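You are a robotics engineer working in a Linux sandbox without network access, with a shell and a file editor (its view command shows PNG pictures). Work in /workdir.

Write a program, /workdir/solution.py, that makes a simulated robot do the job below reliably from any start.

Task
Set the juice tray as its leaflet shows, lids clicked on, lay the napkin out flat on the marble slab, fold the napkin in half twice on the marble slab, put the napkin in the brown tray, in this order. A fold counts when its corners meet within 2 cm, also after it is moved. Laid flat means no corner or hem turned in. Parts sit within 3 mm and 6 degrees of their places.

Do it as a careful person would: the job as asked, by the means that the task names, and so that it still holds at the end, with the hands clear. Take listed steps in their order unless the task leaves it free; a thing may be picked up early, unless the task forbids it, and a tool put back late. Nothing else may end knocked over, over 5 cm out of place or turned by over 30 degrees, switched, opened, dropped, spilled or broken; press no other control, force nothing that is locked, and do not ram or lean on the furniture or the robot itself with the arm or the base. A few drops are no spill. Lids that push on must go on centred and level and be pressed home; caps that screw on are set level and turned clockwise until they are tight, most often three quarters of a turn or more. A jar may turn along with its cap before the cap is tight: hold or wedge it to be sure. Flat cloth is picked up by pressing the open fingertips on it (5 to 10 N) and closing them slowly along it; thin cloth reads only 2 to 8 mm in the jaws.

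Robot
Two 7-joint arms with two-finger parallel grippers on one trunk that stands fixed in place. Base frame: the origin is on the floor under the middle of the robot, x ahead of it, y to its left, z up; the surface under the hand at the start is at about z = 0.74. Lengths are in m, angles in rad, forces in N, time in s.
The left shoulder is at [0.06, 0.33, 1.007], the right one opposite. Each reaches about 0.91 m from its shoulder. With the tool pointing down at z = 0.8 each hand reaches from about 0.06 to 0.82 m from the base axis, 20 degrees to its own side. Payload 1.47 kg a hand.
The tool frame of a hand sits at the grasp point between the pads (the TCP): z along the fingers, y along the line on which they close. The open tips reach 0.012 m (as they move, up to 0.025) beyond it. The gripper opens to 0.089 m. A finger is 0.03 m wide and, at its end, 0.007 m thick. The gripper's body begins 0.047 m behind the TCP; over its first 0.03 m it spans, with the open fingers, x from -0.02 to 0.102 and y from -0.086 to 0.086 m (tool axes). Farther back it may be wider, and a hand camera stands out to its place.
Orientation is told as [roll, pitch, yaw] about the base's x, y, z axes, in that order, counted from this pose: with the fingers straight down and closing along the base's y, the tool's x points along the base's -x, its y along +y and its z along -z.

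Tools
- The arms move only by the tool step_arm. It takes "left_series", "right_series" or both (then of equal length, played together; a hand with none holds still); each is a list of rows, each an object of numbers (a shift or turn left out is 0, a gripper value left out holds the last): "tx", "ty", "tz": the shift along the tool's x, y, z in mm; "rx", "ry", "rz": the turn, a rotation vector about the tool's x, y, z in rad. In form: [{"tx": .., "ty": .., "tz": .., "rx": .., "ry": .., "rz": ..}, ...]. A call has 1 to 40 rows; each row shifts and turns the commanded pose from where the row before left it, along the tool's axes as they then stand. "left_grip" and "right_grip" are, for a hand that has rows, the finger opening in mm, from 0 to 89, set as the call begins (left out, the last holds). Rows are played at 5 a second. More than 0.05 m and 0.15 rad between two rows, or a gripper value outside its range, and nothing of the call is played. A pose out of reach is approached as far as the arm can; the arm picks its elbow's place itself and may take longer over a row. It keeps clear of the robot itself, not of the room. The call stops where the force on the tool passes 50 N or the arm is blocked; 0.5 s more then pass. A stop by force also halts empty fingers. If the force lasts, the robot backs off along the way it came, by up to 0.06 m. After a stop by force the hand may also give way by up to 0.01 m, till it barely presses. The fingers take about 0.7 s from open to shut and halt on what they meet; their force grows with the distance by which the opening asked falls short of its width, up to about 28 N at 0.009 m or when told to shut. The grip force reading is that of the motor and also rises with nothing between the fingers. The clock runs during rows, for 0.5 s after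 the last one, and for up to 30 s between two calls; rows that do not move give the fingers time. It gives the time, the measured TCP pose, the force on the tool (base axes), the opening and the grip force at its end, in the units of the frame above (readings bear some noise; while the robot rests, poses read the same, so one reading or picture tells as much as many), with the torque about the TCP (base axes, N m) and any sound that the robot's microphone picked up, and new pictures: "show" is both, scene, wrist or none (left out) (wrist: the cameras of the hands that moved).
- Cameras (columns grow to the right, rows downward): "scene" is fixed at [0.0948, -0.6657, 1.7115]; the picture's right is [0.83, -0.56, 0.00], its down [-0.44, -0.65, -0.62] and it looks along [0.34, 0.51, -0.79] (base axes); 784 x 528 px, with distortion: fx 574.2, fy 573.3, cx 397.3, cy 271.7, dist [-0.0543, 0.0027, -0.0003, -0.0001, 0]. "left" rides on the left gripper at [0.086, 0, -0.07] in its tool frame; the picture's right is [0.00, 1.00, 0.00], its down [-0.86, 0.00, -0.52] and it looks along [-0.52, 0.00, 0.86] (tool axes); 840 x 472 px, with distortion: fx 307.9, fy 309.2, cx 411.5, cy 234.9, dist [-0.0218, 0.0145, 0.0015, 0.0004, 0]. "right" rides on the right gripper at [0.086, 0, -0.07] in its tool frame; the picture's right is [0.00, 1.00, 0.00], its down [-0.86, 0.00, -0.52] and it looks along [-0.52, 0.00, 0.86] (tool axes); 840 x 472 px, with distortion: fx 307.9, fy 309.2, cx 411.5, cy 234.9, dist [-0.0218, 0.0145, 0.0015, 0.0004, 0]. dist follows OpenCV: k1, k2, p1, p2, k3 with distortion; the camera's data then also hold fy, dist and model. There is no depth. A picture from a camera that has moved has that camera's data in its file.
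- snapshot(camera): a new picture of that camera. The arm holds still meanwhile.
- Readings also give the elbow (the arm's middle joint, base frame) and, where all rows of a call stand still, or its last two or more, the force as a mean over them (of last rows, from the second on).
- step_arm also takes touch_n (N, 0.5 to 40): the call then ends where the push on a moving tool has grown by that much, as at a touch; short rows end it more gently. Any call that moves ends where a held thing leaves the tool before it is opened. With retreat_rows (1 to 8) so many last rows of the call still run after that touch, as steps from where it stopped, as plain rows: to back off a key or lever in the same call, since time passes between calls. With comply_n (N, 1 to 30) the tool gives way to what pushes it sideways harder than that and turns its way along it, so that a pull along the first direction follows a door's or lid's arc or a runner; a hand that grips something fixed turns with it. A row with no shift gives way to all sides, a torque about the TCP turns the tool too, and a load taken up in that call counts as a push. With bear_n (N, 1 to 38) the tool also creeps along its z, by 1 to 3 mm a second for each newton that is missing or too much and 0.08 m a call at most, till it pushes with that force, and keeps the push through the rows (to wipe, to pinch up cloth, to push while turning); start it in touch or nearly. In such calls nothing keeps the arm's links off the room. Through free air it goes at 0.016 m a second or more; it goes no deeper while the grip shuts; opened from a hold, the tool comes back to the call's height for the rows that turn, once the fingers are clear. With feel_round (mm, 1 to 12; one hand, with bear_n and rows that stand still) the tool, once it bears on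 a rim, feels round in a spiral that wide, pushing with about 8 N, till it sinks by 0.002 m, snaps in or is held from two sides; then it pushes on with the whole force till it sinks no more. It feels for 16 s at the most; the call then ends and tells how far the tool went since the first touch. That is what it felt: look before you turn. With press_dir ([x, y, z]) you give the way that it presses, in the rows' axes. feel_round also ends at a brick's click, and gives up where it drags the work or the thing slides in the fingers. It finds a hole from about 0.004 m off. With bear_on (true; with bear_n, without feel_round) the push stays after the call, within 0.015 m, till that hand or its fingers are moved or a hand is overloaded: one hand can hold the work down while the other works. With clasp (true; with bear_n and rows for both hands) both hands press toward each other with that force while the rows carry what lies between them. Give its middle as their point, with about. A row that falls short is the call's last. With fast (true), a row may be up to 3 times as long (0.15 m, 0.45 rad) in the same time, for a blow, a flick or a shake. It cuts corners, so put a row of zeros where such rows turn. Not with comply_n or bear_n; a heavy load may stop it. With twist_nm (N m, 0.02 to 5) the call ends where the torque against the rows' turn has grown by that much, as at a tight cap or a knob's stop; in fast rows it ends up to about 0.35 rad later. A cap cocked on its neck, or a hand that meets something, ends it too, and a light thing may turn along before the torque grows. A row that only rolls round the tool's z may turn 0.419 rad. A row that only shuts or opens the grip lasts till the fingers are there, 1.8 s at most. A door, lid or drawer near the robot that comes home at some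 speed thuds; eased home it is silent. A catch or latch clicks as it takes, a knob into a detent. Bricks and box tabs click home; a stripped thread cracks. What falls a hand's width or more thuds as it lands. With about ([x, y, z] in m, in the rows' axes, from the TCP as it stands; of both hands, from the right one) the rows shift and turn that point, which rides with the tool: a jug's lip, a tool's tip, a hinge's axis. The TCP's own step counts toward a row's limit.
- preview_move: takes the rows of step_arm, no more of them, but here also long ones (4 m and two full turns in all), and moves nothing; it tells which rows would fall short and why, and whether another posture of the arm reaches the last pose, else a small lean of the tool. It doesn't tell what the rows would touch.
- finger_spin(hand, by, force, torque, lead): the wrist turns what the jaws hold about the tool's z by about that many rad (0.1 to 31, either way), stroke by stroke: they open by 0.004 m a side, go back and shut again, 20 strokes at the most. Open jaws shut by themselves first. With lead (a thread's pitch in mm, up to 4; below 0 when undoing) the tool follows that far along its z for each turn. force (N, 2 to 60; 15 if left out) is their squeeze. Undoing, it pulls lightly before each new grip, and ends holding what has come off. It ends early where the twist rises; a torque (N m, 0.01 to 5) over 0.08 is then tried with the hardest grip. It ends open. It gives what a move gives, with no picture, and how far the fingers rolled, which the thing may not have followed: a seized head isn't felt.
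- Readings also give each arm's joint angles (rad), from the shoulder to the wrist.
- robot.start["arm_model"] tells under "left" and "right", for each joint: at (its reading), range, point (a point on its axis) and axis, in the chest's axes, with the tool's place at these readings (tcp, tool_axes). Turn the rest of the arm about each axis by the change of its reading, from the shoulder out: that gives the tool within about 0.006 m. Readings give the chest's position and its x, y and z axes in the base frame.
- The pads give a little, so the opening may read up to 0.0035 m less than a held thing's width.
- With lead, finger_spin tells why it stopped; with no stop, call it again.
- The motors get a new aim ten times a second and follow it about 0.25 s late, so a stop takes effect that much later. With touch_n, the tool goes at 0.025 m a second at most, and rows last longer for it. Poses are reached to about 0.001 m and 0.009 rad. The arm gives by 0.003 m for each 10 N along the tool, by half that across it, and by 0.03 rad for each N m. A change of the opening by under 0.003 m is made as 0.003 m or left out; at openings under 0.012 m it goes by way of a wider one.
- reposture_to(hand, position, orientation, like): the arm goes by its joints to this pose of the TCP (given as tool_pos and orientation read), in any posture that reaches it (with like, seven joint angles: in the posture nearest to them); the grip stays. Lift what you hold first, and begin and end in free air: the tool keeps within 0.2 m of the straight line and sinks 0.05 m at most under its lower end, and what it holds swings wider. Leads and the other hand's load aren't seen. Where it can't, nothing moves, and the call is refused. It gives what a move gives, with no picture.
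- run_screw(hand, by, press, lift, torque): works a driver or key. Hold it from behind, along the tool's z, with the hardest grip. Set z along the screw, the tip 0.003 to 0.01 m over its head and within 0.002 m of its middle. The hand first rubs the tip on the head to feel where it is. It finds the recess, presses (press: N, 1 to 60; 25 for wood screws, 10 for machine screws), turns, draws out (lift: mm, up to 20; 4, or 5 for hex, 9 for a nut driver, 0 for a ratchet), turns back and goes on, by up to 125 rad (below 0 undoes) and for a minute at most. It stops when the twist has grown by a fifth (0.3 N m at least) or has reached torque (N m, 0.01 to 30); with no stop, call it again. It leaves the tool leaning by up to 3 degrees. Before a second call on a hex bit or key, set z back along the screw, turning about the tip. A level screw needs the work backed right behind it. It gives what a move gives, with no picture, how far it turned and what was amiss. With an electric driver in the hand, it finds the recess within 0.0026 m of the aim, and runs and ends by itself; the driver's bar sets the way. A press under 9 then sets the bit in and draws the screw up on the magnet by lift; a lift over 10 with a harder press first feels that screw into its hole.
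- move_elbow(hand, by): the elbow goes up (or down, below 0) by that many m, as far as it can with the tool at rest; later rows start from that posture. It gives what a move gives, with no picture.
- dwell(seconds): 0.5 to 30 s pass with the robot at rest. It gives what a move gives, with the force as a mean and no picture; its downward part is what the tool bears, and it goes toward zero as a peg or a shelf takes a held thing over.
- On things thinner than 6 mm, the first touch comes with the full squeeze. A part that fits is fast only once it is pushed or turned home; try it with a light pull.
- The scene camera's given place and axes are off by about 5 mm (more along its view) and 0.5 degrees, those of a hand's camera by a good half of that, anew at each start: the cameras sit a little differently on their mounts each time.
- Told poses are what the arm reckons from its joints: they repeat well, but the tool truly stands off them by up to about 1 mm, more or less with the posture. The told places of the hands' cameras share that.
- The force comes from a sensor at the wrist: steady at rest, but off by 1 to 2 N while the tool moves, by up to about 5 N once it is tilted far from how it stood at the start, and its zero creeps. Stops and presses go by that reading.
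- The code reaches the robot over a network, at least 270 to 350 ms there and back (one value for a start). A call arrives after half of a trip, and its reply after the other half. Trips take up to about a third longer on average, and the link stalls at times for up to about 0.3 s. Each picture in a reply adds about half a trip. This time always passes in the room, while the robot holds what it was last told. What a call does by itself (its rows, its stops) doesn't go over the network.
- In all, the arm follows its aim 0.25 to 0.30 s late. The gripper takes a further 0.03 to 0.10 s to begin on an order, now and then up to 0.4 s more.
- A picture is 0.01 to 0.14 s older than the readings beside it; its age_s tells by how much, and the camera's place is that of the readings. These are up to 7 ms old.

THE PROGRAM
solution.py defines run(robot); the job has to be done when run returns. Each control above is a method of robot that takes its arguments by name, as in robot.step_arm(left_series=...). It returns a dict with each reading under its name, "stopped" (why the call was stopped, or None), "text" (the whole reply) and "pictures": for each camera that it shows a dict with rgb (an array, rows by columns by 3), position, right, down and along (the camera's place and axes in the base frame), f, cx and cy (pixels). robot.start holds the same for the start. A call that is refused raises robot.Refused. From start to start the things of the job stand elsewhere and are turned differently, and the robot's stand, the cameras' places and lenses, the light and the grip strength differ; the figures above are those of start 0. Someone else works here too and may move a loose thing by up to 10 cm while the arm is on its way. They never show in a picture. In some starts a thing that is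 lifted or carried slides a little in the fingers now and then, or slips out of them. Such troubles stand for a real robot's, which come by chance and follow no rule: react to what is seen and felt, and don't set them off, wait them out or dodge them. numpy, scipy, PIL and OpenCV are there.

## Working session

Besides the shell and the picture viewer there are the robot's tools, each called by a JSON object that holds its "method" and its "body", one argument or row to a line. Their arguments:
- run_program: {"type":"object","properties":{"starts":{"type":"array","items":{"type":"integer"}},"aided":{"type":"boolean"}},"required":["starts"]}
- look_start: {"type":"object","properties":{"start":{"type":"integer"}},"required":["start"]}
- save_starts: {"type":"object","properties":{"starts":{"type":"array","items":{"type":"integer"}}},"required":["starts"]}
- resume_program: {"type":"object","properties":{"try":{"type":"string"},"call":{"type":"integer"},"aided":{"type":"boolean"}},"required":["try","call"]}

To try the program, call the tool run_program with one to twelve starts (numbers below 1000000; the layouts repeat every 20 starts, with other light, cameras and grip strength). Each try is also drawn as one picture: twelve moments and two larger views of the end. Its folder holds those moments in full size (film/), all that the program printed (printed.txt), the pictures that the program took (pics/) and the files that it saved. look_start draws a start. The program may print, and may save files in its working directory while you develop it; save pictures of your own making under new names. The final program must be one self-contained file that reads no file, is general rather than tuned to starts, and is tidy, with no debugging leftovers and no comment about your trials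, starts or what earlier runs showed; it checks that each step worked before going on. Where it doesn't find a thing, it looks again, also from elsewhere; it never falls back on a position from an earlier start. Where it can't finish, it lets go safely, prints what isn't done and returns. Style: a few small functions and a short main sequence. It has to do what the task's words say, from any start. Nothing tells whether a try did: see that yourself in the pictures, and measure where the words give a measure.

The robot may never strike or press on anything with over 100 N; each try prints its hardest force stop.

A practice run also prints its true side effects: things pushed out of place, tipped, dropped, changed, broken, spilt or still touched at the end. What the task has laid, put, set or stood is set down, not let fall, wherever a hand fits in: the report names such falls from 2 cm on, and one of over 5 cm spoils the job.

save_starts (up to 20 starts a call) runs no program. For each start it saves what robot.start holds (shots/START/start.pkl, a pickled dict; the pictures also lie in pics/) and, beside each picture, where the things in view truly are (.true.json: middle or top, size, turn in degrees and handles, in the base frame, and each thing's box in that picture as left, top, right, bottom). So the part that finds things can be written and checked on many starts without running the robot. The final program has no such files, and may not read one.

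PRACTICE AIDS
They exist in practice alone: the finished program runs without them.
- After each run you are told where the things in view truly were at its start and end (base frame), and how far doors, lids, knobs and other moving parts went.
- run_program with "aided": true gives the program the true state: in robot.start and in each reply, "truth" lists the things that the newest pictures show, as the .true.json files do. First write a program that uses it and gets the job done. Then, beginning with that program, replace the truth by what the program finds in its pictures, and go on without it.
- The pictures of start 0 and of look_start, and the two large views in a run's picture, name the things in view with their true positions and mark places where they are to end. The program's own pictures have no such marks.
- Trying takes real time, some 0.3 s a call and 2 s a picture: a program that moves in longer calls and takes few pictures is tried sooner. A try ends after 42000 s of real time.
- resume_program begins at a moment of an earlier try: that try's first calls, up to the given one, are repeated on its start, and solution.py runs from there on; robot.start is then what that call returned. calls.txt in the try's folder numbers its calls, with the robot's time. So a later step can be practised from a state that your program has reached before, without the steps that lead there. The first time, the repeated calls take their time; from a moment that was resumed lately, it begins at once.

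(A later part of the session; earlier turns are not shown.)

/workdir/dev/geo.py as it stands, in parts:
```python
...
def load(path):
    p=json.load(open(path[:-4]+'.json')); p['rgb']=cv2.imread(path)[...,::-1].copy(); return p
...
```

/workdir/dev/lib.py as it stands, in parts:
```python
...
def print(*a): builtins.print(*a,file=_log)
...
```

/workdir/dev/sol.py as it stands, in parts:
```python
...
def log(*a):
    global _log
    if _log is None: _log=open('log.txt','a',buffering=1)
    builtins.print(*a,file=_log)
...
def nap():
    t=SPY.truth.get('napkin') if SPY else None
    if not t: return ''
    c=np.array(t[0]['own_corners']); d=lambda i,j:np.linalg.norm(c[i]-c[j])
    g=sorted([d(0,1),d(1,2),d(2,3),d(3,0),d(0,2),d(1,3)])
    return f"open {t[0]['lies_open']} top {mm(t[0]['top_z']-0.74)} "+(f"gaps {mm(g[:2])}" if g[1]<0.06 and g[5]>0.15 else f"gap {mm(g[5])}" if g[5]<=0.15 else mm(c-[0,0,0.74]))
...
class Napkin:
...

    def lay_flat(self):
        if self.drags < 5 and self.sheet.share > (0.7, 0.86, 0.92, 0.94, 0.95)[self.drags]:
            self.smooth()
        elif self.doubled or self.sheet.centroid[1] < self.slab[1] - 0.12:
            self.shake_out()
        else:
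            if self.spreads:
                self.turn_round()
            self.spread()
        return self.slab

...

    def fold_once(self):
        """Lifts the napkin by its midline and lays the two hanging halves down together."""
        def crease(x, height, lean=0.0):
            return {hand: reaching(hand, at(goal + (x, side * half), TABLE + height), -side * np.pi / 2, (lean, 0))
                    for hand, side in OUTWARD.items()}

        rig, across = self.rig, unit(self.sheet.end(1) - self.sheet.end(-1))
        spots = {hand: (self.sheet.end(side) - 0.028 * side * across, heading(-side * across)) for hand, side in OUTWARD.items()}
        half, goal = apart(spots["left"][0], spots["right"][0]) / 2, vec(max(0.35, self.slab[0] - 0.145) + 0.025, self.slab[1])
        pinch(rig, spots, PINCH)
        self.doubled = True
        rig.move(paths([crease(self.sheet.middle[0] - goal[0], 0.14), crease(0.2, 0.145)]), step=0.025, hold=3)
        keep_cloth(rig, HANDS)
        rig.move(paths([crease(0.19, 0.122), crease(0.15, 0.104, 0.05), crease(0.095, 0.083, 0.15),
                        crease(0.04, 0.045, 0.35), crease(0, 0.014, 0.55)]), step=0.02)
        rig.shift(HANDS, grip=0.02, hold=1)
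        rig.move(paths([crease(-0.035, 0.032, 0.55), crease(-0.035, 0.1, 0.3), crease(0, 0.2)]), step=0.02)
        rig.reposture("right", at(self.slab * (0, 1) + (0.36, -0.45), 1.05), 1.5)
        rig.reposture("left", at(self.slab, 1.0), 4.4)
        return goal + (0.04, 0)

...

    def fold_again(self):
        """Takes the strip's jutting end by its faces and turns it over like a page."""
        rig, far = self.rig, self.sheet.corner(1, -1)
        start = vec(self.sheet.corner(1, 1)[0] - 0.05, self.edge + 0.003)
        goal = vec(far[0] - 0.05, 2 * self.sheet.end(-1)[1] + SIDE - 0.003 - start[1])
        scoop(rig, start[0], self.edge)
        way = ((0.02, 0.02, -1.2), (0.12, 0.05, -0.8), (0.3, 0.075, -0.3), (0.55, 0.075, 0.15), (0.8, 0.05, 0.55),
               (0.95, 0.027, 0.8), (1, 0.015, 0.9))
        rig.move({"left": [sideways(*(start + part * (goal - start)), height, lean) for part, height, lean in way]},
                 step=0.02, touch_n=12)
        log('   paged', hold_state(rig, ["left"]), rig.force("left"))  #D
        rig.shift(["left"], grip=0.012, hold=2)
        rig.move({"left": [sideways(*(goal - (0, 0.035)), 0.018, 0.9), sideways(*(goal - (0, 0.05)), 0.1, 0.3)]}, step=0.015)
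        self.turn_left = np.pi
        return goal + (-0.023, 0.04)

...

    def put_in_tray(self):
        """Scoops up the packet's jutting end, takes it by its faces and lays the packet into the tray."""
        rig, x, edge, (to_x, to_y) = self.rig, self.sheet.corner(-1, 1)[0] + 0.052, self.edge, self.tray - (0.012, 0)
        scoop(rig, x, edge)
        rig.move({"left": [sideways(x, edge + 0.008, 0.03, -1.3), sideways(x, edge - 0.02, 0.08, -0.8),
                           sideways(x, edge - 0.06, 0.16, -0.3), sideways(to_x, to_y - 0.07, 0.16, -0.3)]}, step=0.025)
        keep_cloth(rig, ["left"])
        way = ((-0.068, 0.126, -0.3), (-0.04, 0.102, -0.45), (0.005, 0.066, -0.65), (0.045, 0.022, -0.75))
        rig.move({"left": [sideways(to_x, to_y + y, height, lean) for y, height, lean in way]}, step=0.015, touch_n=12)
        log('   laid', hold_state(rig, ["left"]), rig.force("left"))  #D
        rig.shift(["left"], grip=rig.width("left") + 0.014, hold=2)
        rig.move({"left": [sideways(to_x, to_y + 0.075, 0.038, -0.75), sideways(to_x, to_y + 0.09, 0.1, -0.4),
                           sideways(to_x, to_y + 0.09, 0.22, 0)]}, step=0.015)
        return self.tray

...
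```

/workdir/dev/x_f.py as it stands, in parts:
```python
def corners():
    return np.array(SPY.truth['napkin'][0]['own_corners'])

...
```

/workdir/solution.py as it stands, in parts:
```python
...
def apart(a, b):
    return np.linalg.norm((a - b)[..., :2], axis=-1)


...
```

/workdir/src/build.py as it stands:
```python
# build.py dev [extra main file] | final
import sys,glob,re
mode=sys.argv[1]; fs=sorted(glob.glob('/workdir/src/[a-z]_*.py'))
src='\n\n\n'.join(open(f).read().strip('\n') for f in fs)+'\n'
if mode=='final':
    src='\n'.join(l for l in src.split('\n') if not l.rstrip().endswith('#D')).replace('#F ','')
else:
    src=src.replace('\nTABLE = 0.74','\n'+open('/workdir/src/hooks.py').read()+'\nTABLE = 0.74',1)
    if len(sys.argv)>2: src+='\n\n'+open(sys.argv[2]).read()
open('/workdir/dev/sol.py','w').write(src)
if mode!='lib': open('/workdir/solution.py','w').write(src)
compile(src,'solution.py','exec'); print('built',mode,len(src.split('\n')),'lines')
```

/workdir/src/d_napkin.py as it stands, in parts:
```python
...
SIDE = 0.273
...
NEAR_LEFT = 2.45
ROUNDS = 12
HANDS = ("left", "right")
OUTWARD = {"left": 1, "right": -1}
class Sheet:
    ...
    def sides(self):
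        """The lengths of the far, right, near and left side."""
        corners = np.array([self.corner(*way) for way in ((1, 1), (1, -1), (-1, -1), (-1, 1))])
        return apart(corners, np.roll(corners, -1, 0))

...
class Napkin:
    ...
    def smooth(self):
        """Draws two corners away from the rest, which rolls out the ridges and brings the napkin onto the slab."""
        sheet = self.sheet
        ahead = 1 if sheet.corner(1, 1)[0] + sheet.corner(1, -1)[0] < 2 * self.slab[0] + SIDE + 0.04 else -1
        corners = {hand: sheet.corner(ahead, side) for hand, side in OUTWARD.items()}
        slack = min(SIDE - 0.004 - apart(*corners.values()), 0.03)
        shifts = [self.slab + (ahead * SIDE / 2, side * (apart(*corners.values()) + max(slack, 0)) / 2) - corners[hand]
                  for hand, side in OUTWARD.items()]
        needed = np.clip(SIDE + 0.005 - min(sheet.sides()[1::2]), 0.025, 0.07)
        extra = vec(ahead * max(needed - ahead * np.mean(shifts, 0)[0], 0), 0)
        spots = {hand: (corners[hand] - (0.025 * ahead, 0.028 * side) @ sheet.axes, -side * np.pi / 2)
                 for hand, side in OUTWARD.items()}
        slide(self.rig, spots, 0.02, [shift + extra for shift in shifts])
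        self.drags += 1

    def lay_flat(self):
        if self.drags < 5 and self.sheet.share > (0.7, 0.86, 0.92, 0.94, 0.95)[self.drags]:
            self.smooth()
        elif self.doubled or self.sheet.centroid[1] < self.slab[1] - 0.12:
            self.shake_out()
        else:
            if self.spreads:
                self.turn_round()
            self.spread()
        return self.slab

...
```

View /workdir/dev/m1.png

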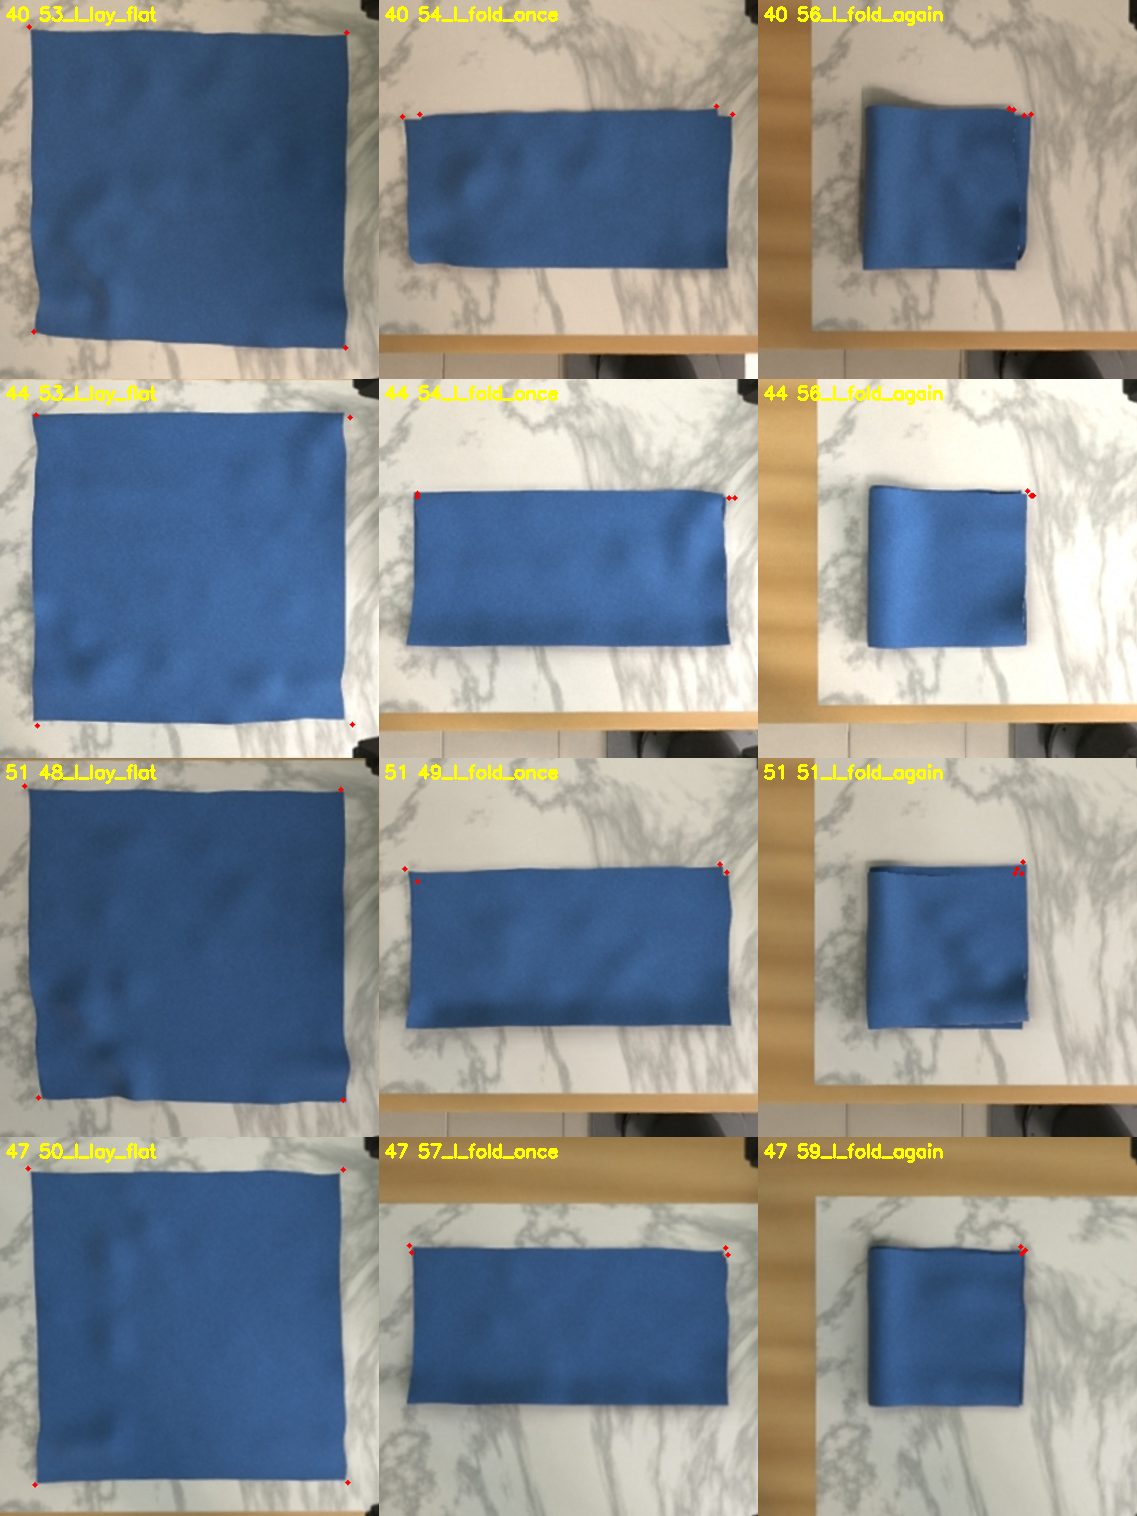

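```bash
cd /workdir/dev; cat > off.py <<'E'
# off.py RUN: corner offsets (mm, from their mean) per stage, in the napkin's own order
import sys,glob,pickle,numpy as np
R={k:[] for k in('fold_once','fold_again','put_in_tray')}
for d in sorted(glob.glob(f'/workdir/runs/{sys.argv[1]}_start*'),key=lambda d:int(d.split('start')[1])):
    def cs(g):
        f=sorted(glob.glob(d+f'/p*{g}*.pkl'))
        if not f: return None
        t=[t for t in pickle.load(open(f[-1],'rb'))['truth'] or [] if t['name']=='napkin']
        return np.array(t[0]['own_corners'])*1000 if t else None
    c=cs('lay_flat')
    if c is None: continue
    m=c[:,:2]-c[:,:2].mean(0); o=[int(np.argmax(m@w)) for w in((1,-1),(-1,-1),(-1,1),(1,1))]  # FR NR NL FL
    line=d.split('start')[1]
    a=cs('fold_once')
    if a is not None:
        a=a[o]; v=np.r_[a[0,:2]-a[1,:2],a[3,:2]-a[2,:2]]; R['fold_once'].append(v); line+=' far-near R,L '+str(v.round().astype(int).tolist())
    for k in('fold_again','put_in_tray'):
        a=cs(k)
        if a is not None:
            a=a[o][:,:2]; v=(a-a.mean(0)).ravel(); R[k].append(v); line+=f' | x{v[::2].round().astype(int).tolist()} y{v[1::2].round().astype(int).tolist()}'
    print(line.replace(', ',','))
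for k,v in R.items(): print(k,np.round(np.mean(v,0),1),np.round(np.std(v,0),1))
E
python off.py 053
```

```text
40 far-near R,L [7,14,-2,15] | x[3,-3,2,-2] y[9,-4,5,-10] | x[-3,4,-3,2] y[-5,6,-11,9]
41 far-near R,L [6,3,8,1] | x[3,-1,-5,3] y[0,-4,2,2] | x[-2,2,3,-2] y[3,4,-5,-1]
42 far-near R,L [3,2,7,1] | x[0,-2,-1,3] y[3,0,-1,-2] | x[1,2,0,-3] y[0,2,-2,0]
43 far-near R,L [3,4,8,2] | x[2,0,-4,0] y[3,0,0,-2] | x[-2,0,3,0] y[1,2,-3,1]
44 far-near R,L [0,5,3,0] | x[3,-1,-1,-1] y[3,0,-2,-1] | x[-2,2,0,0] y[0,3,-3,-1]
45 far-near R,L [3,3,8,4] | x[4,0,-6,2] y[2,0,2,-4] | x[-2,1,4,-2] y[0,2,-6,2]
46 far-near R,L [6,6,7,4] | x[4,3,-7,0] y[6,2,-2,-6] | x[-3,-1,5,0] y[-2,1,-2,4]
47 far-near R,L [6,2,6,2] | x[4,-2,-2,0] y[2,0,1,-2]
48 far-near R,L [7,2,7,0] | x[2,-3,-2,2] y[3,2,-3,-2] | x[-2,3,0,-2] y[0,-1,-2,2]
49 far-near R,L [6,5,8,4] | x[0,-2,0,2] y[0,-4,4,-2] | x[1,2,0,-2] y[4,6,-10,0]
50 far-near R,L [3,4,6,5] | x[2,0,-3,0] y[3,-1,3,-4] | x[-2,-1,3,0] y[0,3,-6,4]
51 far-near R,L [7,6,11,11] | x[0,-4,-4,6] y[2,-2,4,-3] | x[0,4,2,-6] y[2,5,-9,3]
fold_once [4.8 4.7 6.4 4.1] [2.2 3.1 3.1 4.4]
fold_again [ 2.3  3.  -1.1 -1.  -2.7  1.   1.4 -3. ] [1.3 2.4 1.8 1.9 2.4 2.6 2.1 2.7]
put_in_tray [-1.5  0.3  1.5  3.   1.5 -5.5 -1.5  2.2] [1.3 2.2 1.7 2.1 2.2 3.2 1.9 2.8]
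```

```bash
cd /workdir; for d in runs/053_*; do echo "${d#runs/053_} $(awk '/SLIPPED [a-z]+ ?[a-z]* \[/{printf "SLIP(%s) ",$0} /SET/{if($0~/False|None/)printf "BAD(%s) ",$0} /EDGE/{exit}' $d/log.txt | tr -s ' ' | cut -c1-200) search:$(ls $d | grep -c search) survey:$(ls $d | grep -c survey) lids:$(awk '/gripped .* lid/{f=1;printf "|"} f&&/down/{split($2,a,","); printf "%s ",a[3]} /SET .* lid/{f=0}' $d/log.txt) $(grep snap $d/calls.log | grep -o "bear_n=[0-9]*\|touch_n\|t=[0-9]*  |" | sed 's/t=.*/plain/' | tr '\n' ' ') odd:$(grep -c "out of reach\|REFUSED\|FLIP" $d/calls.log) W$(tail -1 $d/calls.log | grep -o 'W[0-9]*$')"; done; cd dev; python - <<'E'
import re,glob,numpy as np
for d in sorted(glob.glob('/workdir/runs/053_*')):
    L=open(d+'/log.txt').read(); sl=eval(re.findall(r'SLAB (\[.*?\])',L)[0]); o=[]
    for m in re.finditer(r'lay_flat mid (\S+) size (\S+) ang \S+ area (\S+) sides (\S+) \| open (\S+)',L):
        s=np.array(eval(m[4])); 
        if float(m[3])>0.85: o.append(f"x{eval(m[1])[0]-sl[0]} p{np.ptp(s)} r{float(m[3])*273**2/s.mean()**2:.3f} o{m[5]}")
    print(d[-2:],' | '.join(o))
E
```

```text
start40  search:3 survey:4 lids:|5.1] |5.7]  bear_n=24 bear_n=8  odd:2 WW2069
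start41  search:0 survey:4 lids:|5.8] |5.6]  bear_n=24 bear_n=12  odd:0 WW2223
start42  search:0 survey:4 lids:|1.3] |1.3]  bear_n=24 bear_n=24  odd:5 WW2398
start43  search:0 survey:4 lids:|4.8] |5.8]  bear_n=24 bear_n=24  odd:2 WW2349
start44  search:0 survey:4 lids:|5.6] |2.6]  bear_n=8 bear_n=24  odd:2 WW2503
start45  search:3 survey:4 lids:|0.9] |5.4]  bear_n=24 bear_n=24  odd:2 WW2226
start46  search:3 survey:4 lids:|1.4] |1.1]  bear_n=12 bear_n=24  odd:2 WW2081
start47  search:0 survey:4 lids:|1.9] |1.3]  bear_n=24 bear_n=12  odd:2 WW2381
start48  search:3 survey:4 lids:|1.6] |1.2]  bear_n=24 bear_n=12  odd:2 WW1986
start49  search:3 survey:4 lids:|1.1] |4.9]  bear_n=24 bear_n=24  odd:2 WW2115
start50  search:0 survey:4 lids:|1.9] |5.7]  bear_n=24 bear_n=8  odd:2 WW1946
start51  search:0 survey:4 lids:|1.6] |5.6]  bear_n=12 bear_n=12  odd:2 WW1936
40 x3 p11 r1.023 o0.98
41 x-41 p13 r1.021 o0.94 | x2 p3 r1.020 o0.99
42 x-38 p19 r1.028 o0.95 | x3 p2 r1.019 o0.99
43 x-42 p12 r1.032 o0.96 | x2 p4 r1.019 o1.0
44 x-41 p23 r1.025 o0.92 | x4 p6 r1.026 o0.98
45 x-38 p7 r1.032 o0.98 | x1 p5 r1.026 o0.99
46 x-40 p12 r1.009 o0.93 | x2 p6 r1.021 o0.99
47 x16 p3 r1.003 o0.98 | x40 p4 r1.001 o0.97 | x-2 p4 r1.007 o0.98 | x22 p3 r1.004 o0.96 | x45 p5 r1.008 o0.99 | x-39 p15 r1.022 o0.97 | x2 p6 r1.019 o0.99
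48 x-38 p9 r1.024 o0.95 | x0 p1 r1.018 o0.99
49 x-41 p8 r1.032 o0.96 | x2 p5 r1.024 o0.98
50 x-42 p7 r1.031 o0.97 | x2 p5 r1.020 o1.0
51 x-54 p49 r1.078 o0.9 | x5 p10 r1.024 o0.99
```

```bash
cd /workdir; grep -h "out of reach\|REFUSED\|FLIP" runs/053_start4[02]/calls.log | cut -c1-290; grep -B12 "out of reach" runs/053_start40/log.txt | grep STEP;  sed -n '1,110p' src/b_see.py
```

```text
[260] t=533  |l [367,227,777] F[-0.2, -0.2, 0.5] w2.1 g28 FLIP[2.3, 0.5, -1.4, 2.8, 1.6, 0.2, 0.9] |r [363,18,776] F[-0.1, -0.3, 0.4] w2.1 g28 FLIP[2.0, 0.5, -1.1, 2.5, -0.4, 0.1, 3.1]   W1430
[261] t=536  |l [366,228,777] F[-0.3, -0.3, 0.4] w20.0 g0 FLIP[2.3, 0.5, -1.4, 2.9, 1.6, 0.2, 0.9] |r [363,18,776] F[-0.3, -0.4, 0.4] w20.0 g0 FLIP[2.0, 0.5, -1.1, 2.5, -0.4, 0.1, 3.1]   W1452
[286] t=564  |l [383,376,778] F[0.1, -0.1, 0.2] w2.0 g28 FLIP[0.2, -0.0, -0.1, 2.8, 1.8, -0.0, -0.1] |r [379,168,776] F[-0.7, -0.1, -0.5] w2.0 g28   W1735
[287] t=567  |l [383,377,778] F[0.0, -0.2, 0.1] w20.0 g0 FLIP[0.2, -0.0, -0.1, 2.8, 1.8, -0.0, -0.1] |r [379,167,776] F[-1.0, 0.1, -0.8] w20.0 g0   W1751
[326] t=671  |l [580,-100,923] F[0.5, 0.2, 0.6] w3.2 g28 FLIP[-2.2, -0.7, 2.6, 1.4, 0.7, 1.1, 0.3]   W2261
[327] t=680 touch_n=12 |l [581,26,779] F[0.1, 0.5, -0.4] w3.2 g28 FLIP[-2.4, -0.7, 2.6, 1.8, 1.4, 1.0, -0.7]   W2346
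[328] t=681  |l [581,26,780] F[0.3, 0.2, 0.0] w17.2 g0 FLIP[-2.4, -0.7, 2.6, 1.8, 1.4, 1.0, -0.7]   W2360
# ---------------------------------------------------------------- seeing

class View:
    """A hand camera's picture, with its told pose corrected by fix (shift, rotation vector)."""

    def __init__(self, picture, fix):
        told = np.array([picture["right"], picture["down"], picture["along"]]).T
        self.picture, self.rgb = picture, picture["rgb"]
        self.origin = np.array(picture["position"]) + told @ fix[:3]
        self.axes = told @ turned(fix[3:])
        self.lens = np.array([[picture["f"], 0, picture["cx"]], [0, picture["fy"], picture["cy"]], [0, 0, 1]])
        self.dist = np.array(picture["dist"], float)

    def pixels(self, points):
        x, y, depth = np.moveaxis((points - self.origin) @ self.axes, -1, 0).astype(np.float32)
        x, y = x / np.maximum(depth, 1e-3), y / np.maximum(depth, 1e-3)
        k1, k2, p1, p2, k3 = self.dist.tolist()
        (fx, _, cx), (_, fy, cy) = self.lens[:2].tolist()
        r2 = np.minimum(x * x + y * y, 4)
        gain = 1 + r2 * (k1 + r2 * (k2 + r2 * k3)) + 2 * p1 * y + 2 * p2 * x
        return np.stack([(x * gain + p2 * r2) * fx + cx, (y * gain + p1 * r2) * fy + cy], -1)

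    def shows(self, pixels, rows=1.0):
        height, width = self.rgb.shape[:2]
        return ((pixels > 2) & (pixels < (width - 3, rows * height - 3))).all(-1)

    def on_table(self, pixels):
        flat = cv2.undistortPoints(np.array(pixels, float).reshape(-1, 1, 2), self.lens, self.dist)[:, 0]
        rays = np.c_[flat, np.ones(len(flat))] @ self.axes.T
        return self.origin[:2] + rays[:, :2] * ((TABLE - self.origin[2]) / rays[:, 2:])

    def colours(self, points):
        """The colours at a table of points, and which of them lie in the picture above the fingers."""
        pixels = self.pixels(points)
        return cv2.remap(self.rgb, pixels, None, cv2.INTER_LINEAR) + 1.0, self.shows(pixels, 0.6)

    @cached_property
    def edges(self):
        """For each pixel, how clear an edge lies there, as a vector at twice the angle of its normal."""
        smooth = cv2.GaussianBlur(np.log(self.rgb.astype(np.float32) + 25), (0, 0), 0.8)
        gx, gy = (cv2.Sobel(smooth, -1, *order, scale=0.125) for order in ((1, 0), (0, 1)))
        energy = (gx * gx + gy * gy).sum(-1)
        doubled = np.dstack([(gx * gx - gy * gy).sum(-1), 2 * (gx * gy).sum(-1)])
        return doubled / (0.6 * energy + 1.2 * cv2.GaussianBlur(energy, (0, 0), 3) + 4e-4)[..., None]

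    def posed(self, shape, bases, axis=UP, front=None):
        """A shape's strokes at each of the bases; a round thing turns its front to the camera."""
        side = unit(np.cross(axis, self.origin - bases if front is None else front))
        frames = np.stack(np.broadcast_arrays(np.cross(side, axis), side, axis), -2)
        return (shape.reshape(-1, 3) @ frames + bases[:, None]).reshape(len(bases), -1, 2, 3)

    def match(self, shape, bases, **pose):
        """For each base, how well the picture's edges follow the shape, and how much of it is in view."""
        ends = self.pixels(self.posed(shape, bases, **pose))
        middle, run = (ends[:, :, 0] + ends[:, :, 1]) / 2, ends[:, :, 1] - ends[:, :, 0]
        edge, x, y = cv2.remap(self.edges, middle, None, cv2.INTER_LINEAR), run[..., 0], run[..., 1]
        along = (edge[..., 0] * (y * y - x * x) - edge[..., 1] * 2 * x * y) / (x * x + y * y + 1e-6)
        return along.mean(1), self.shows(middle).mean(1)


def line(start, end, count):
    """Short strokes, as pairs of points, spread from start to end."""
    knots = np.linspace(start, end, count + 1)
    return np.stack([0.6 * knots[:-1] + 0.4 * knots[1:], 0.4 * knots[:-1] + 0.6 * knots[1:]], 1)


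def wound(strokes):
    """Strokes in m from strokes given as radius (mm), height (mm) and angle from the front."""
    radius, height, angle = np.moveaxis(strokes, -1, 0)
    return np.stack([radius * np.cos(angle), radius * np.sin(angle), height], -1) / 1000


def circle(radius, height, count, span=np.pi):
    return wound(line((radius, height, -span), (radius, height, span), count))


def arc(radius, height, count):
    return circle(radius, height, count, 1.25)


def flanks(low, high, count):
    return np.concatenate([wound(line((*low, angle), (*high, angle), count)) for angle in (-1.45, 1.45)])


def scan(views, shape, points, **pose):
    """The points of a lattice where a shape fits the views best, each with its score, the best first."""
    total = seen = 0
    for view in views:
        fit, shown = np.array([view.match(shape, row, **pose) for row in points]).swapaxes(0, 1)
        total, seen = total + ndimage.maximum_filter(fit, 3), seen + shown
    total = ndimage.gaussian_filter(total / np.maximum(seen, min(len(views), 2)), 0.6)
    peaks = total == ndimage.maximum_filter(total, 15)
    return sorted(zip(total[peaks], points[peaks]), key=lambda peak: -peak[0])[:8]


def refine(views, shape, base, reach, **pose):
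    """The best fit of a shape within reach of base, and its score."""
    for half, step in ((reach, 0.0007), (0.001, 0.0002)):
        points = lattice(base - half, base + half, step, base[2]).reshape(-1, 3)
        fit, seen = np.sum([view.match(shape, points, **pose) for view in views], 0)
        scores = fit / np.maximum(seen, 1)
        base = points[scores.argmax()]
    return base, scores.max()


def veins(view, points):
    """The marble's pattern seen from straight above, and where it is seen."""
    top, seen = view.colours(points)
    steep = apart(points, view.origin) < 1.15 * (view.origin[2] - TABLE)
    pale = (top.min(-1) > 0.72 * top.max(-1)) & (top.mean(-1) > 50) & seen & steep
```

```bash
cd /workdir; python - <<'E'
p='src/d_napkin.py'; s=open(p).read()
s=s.replace("< 2 * self.slab[0] + SIDE + 0.04 else -1","< 2 * self.slab[0] + SIDE + 0.012 else -1")
s=s.replace('''        slack = min(SIDE - 0.004 - apart(*corners.values()), 0.03)
        shifts = [self.slab + (ahead * SIDE / 2, side * (apart(*corners.values()) + max(slack, 0)) / 2) - corners[hand]
                  for hand, side in OUTWARD.items()]
''','''        span = apart(*corners.values())
        span += np.clip(SIDE - 0.003 - span, 0, 0.03)
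        shifts = [self.slab + (ahead * (SIDE / 2 + 0.012), side * span / 2) - corners[hand] for hand, side in OUTWARD.items()]
''')
s=s.replace("(0.7, 0.86, 0.92, 0.94, 0.95)","(0.7, 0.86, 0.9, 0.92, 0.93)")
s=s.replace('''        sheet = self.sheet
        return sheet.sides().min() > SIDE - 0.018 and sheet.share > 0.96 and abs(sheet.outline - self.slab).max() < 0.175
''','''        """Whether the napkin, smoothed both ways, shows as a full square on the slab."""
        sheet = self.sheet
        square = np.ptp(sheet.sides()) < 0.004 + 0.001 * self.drags and sheet.share > 0.94
        return self.drags > 1 and square and abs(sheet.outline - self.slab).max() < 0.172
''')
s=s.replace("ROUNDS = 12","ROUNDS = 14  #D\n#F ROUNDS = 24")
open(p,'w').write(s)
E
python src/build.py final; grep -n "log(\|tag(\|V\[\|#D\|#F\|show(" solution.py; python -m pyflakes solution.py 2>&1 | head
```

```text
built final 1070 lines
246:        smooth = cv2.GaussianBlur(np.log(self.rgb.astype(np.float32) + 25), (0, 0), 0.8)
317:    grey = np.log(top.mean(-1))
380:    pale = np.nan_to_num(np.clip((np.log(top[..., 2] / top[..., 0]) + 0.35) / 0.25, -1, 1))
436:    red, green, blue = np.log(np.median(samples, 0))
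692:        self.blueness = np.log(self.top[..., 2] / self.top[..., 0]) * view.shows(pixels)
python3.13: No module named pyflakes
```

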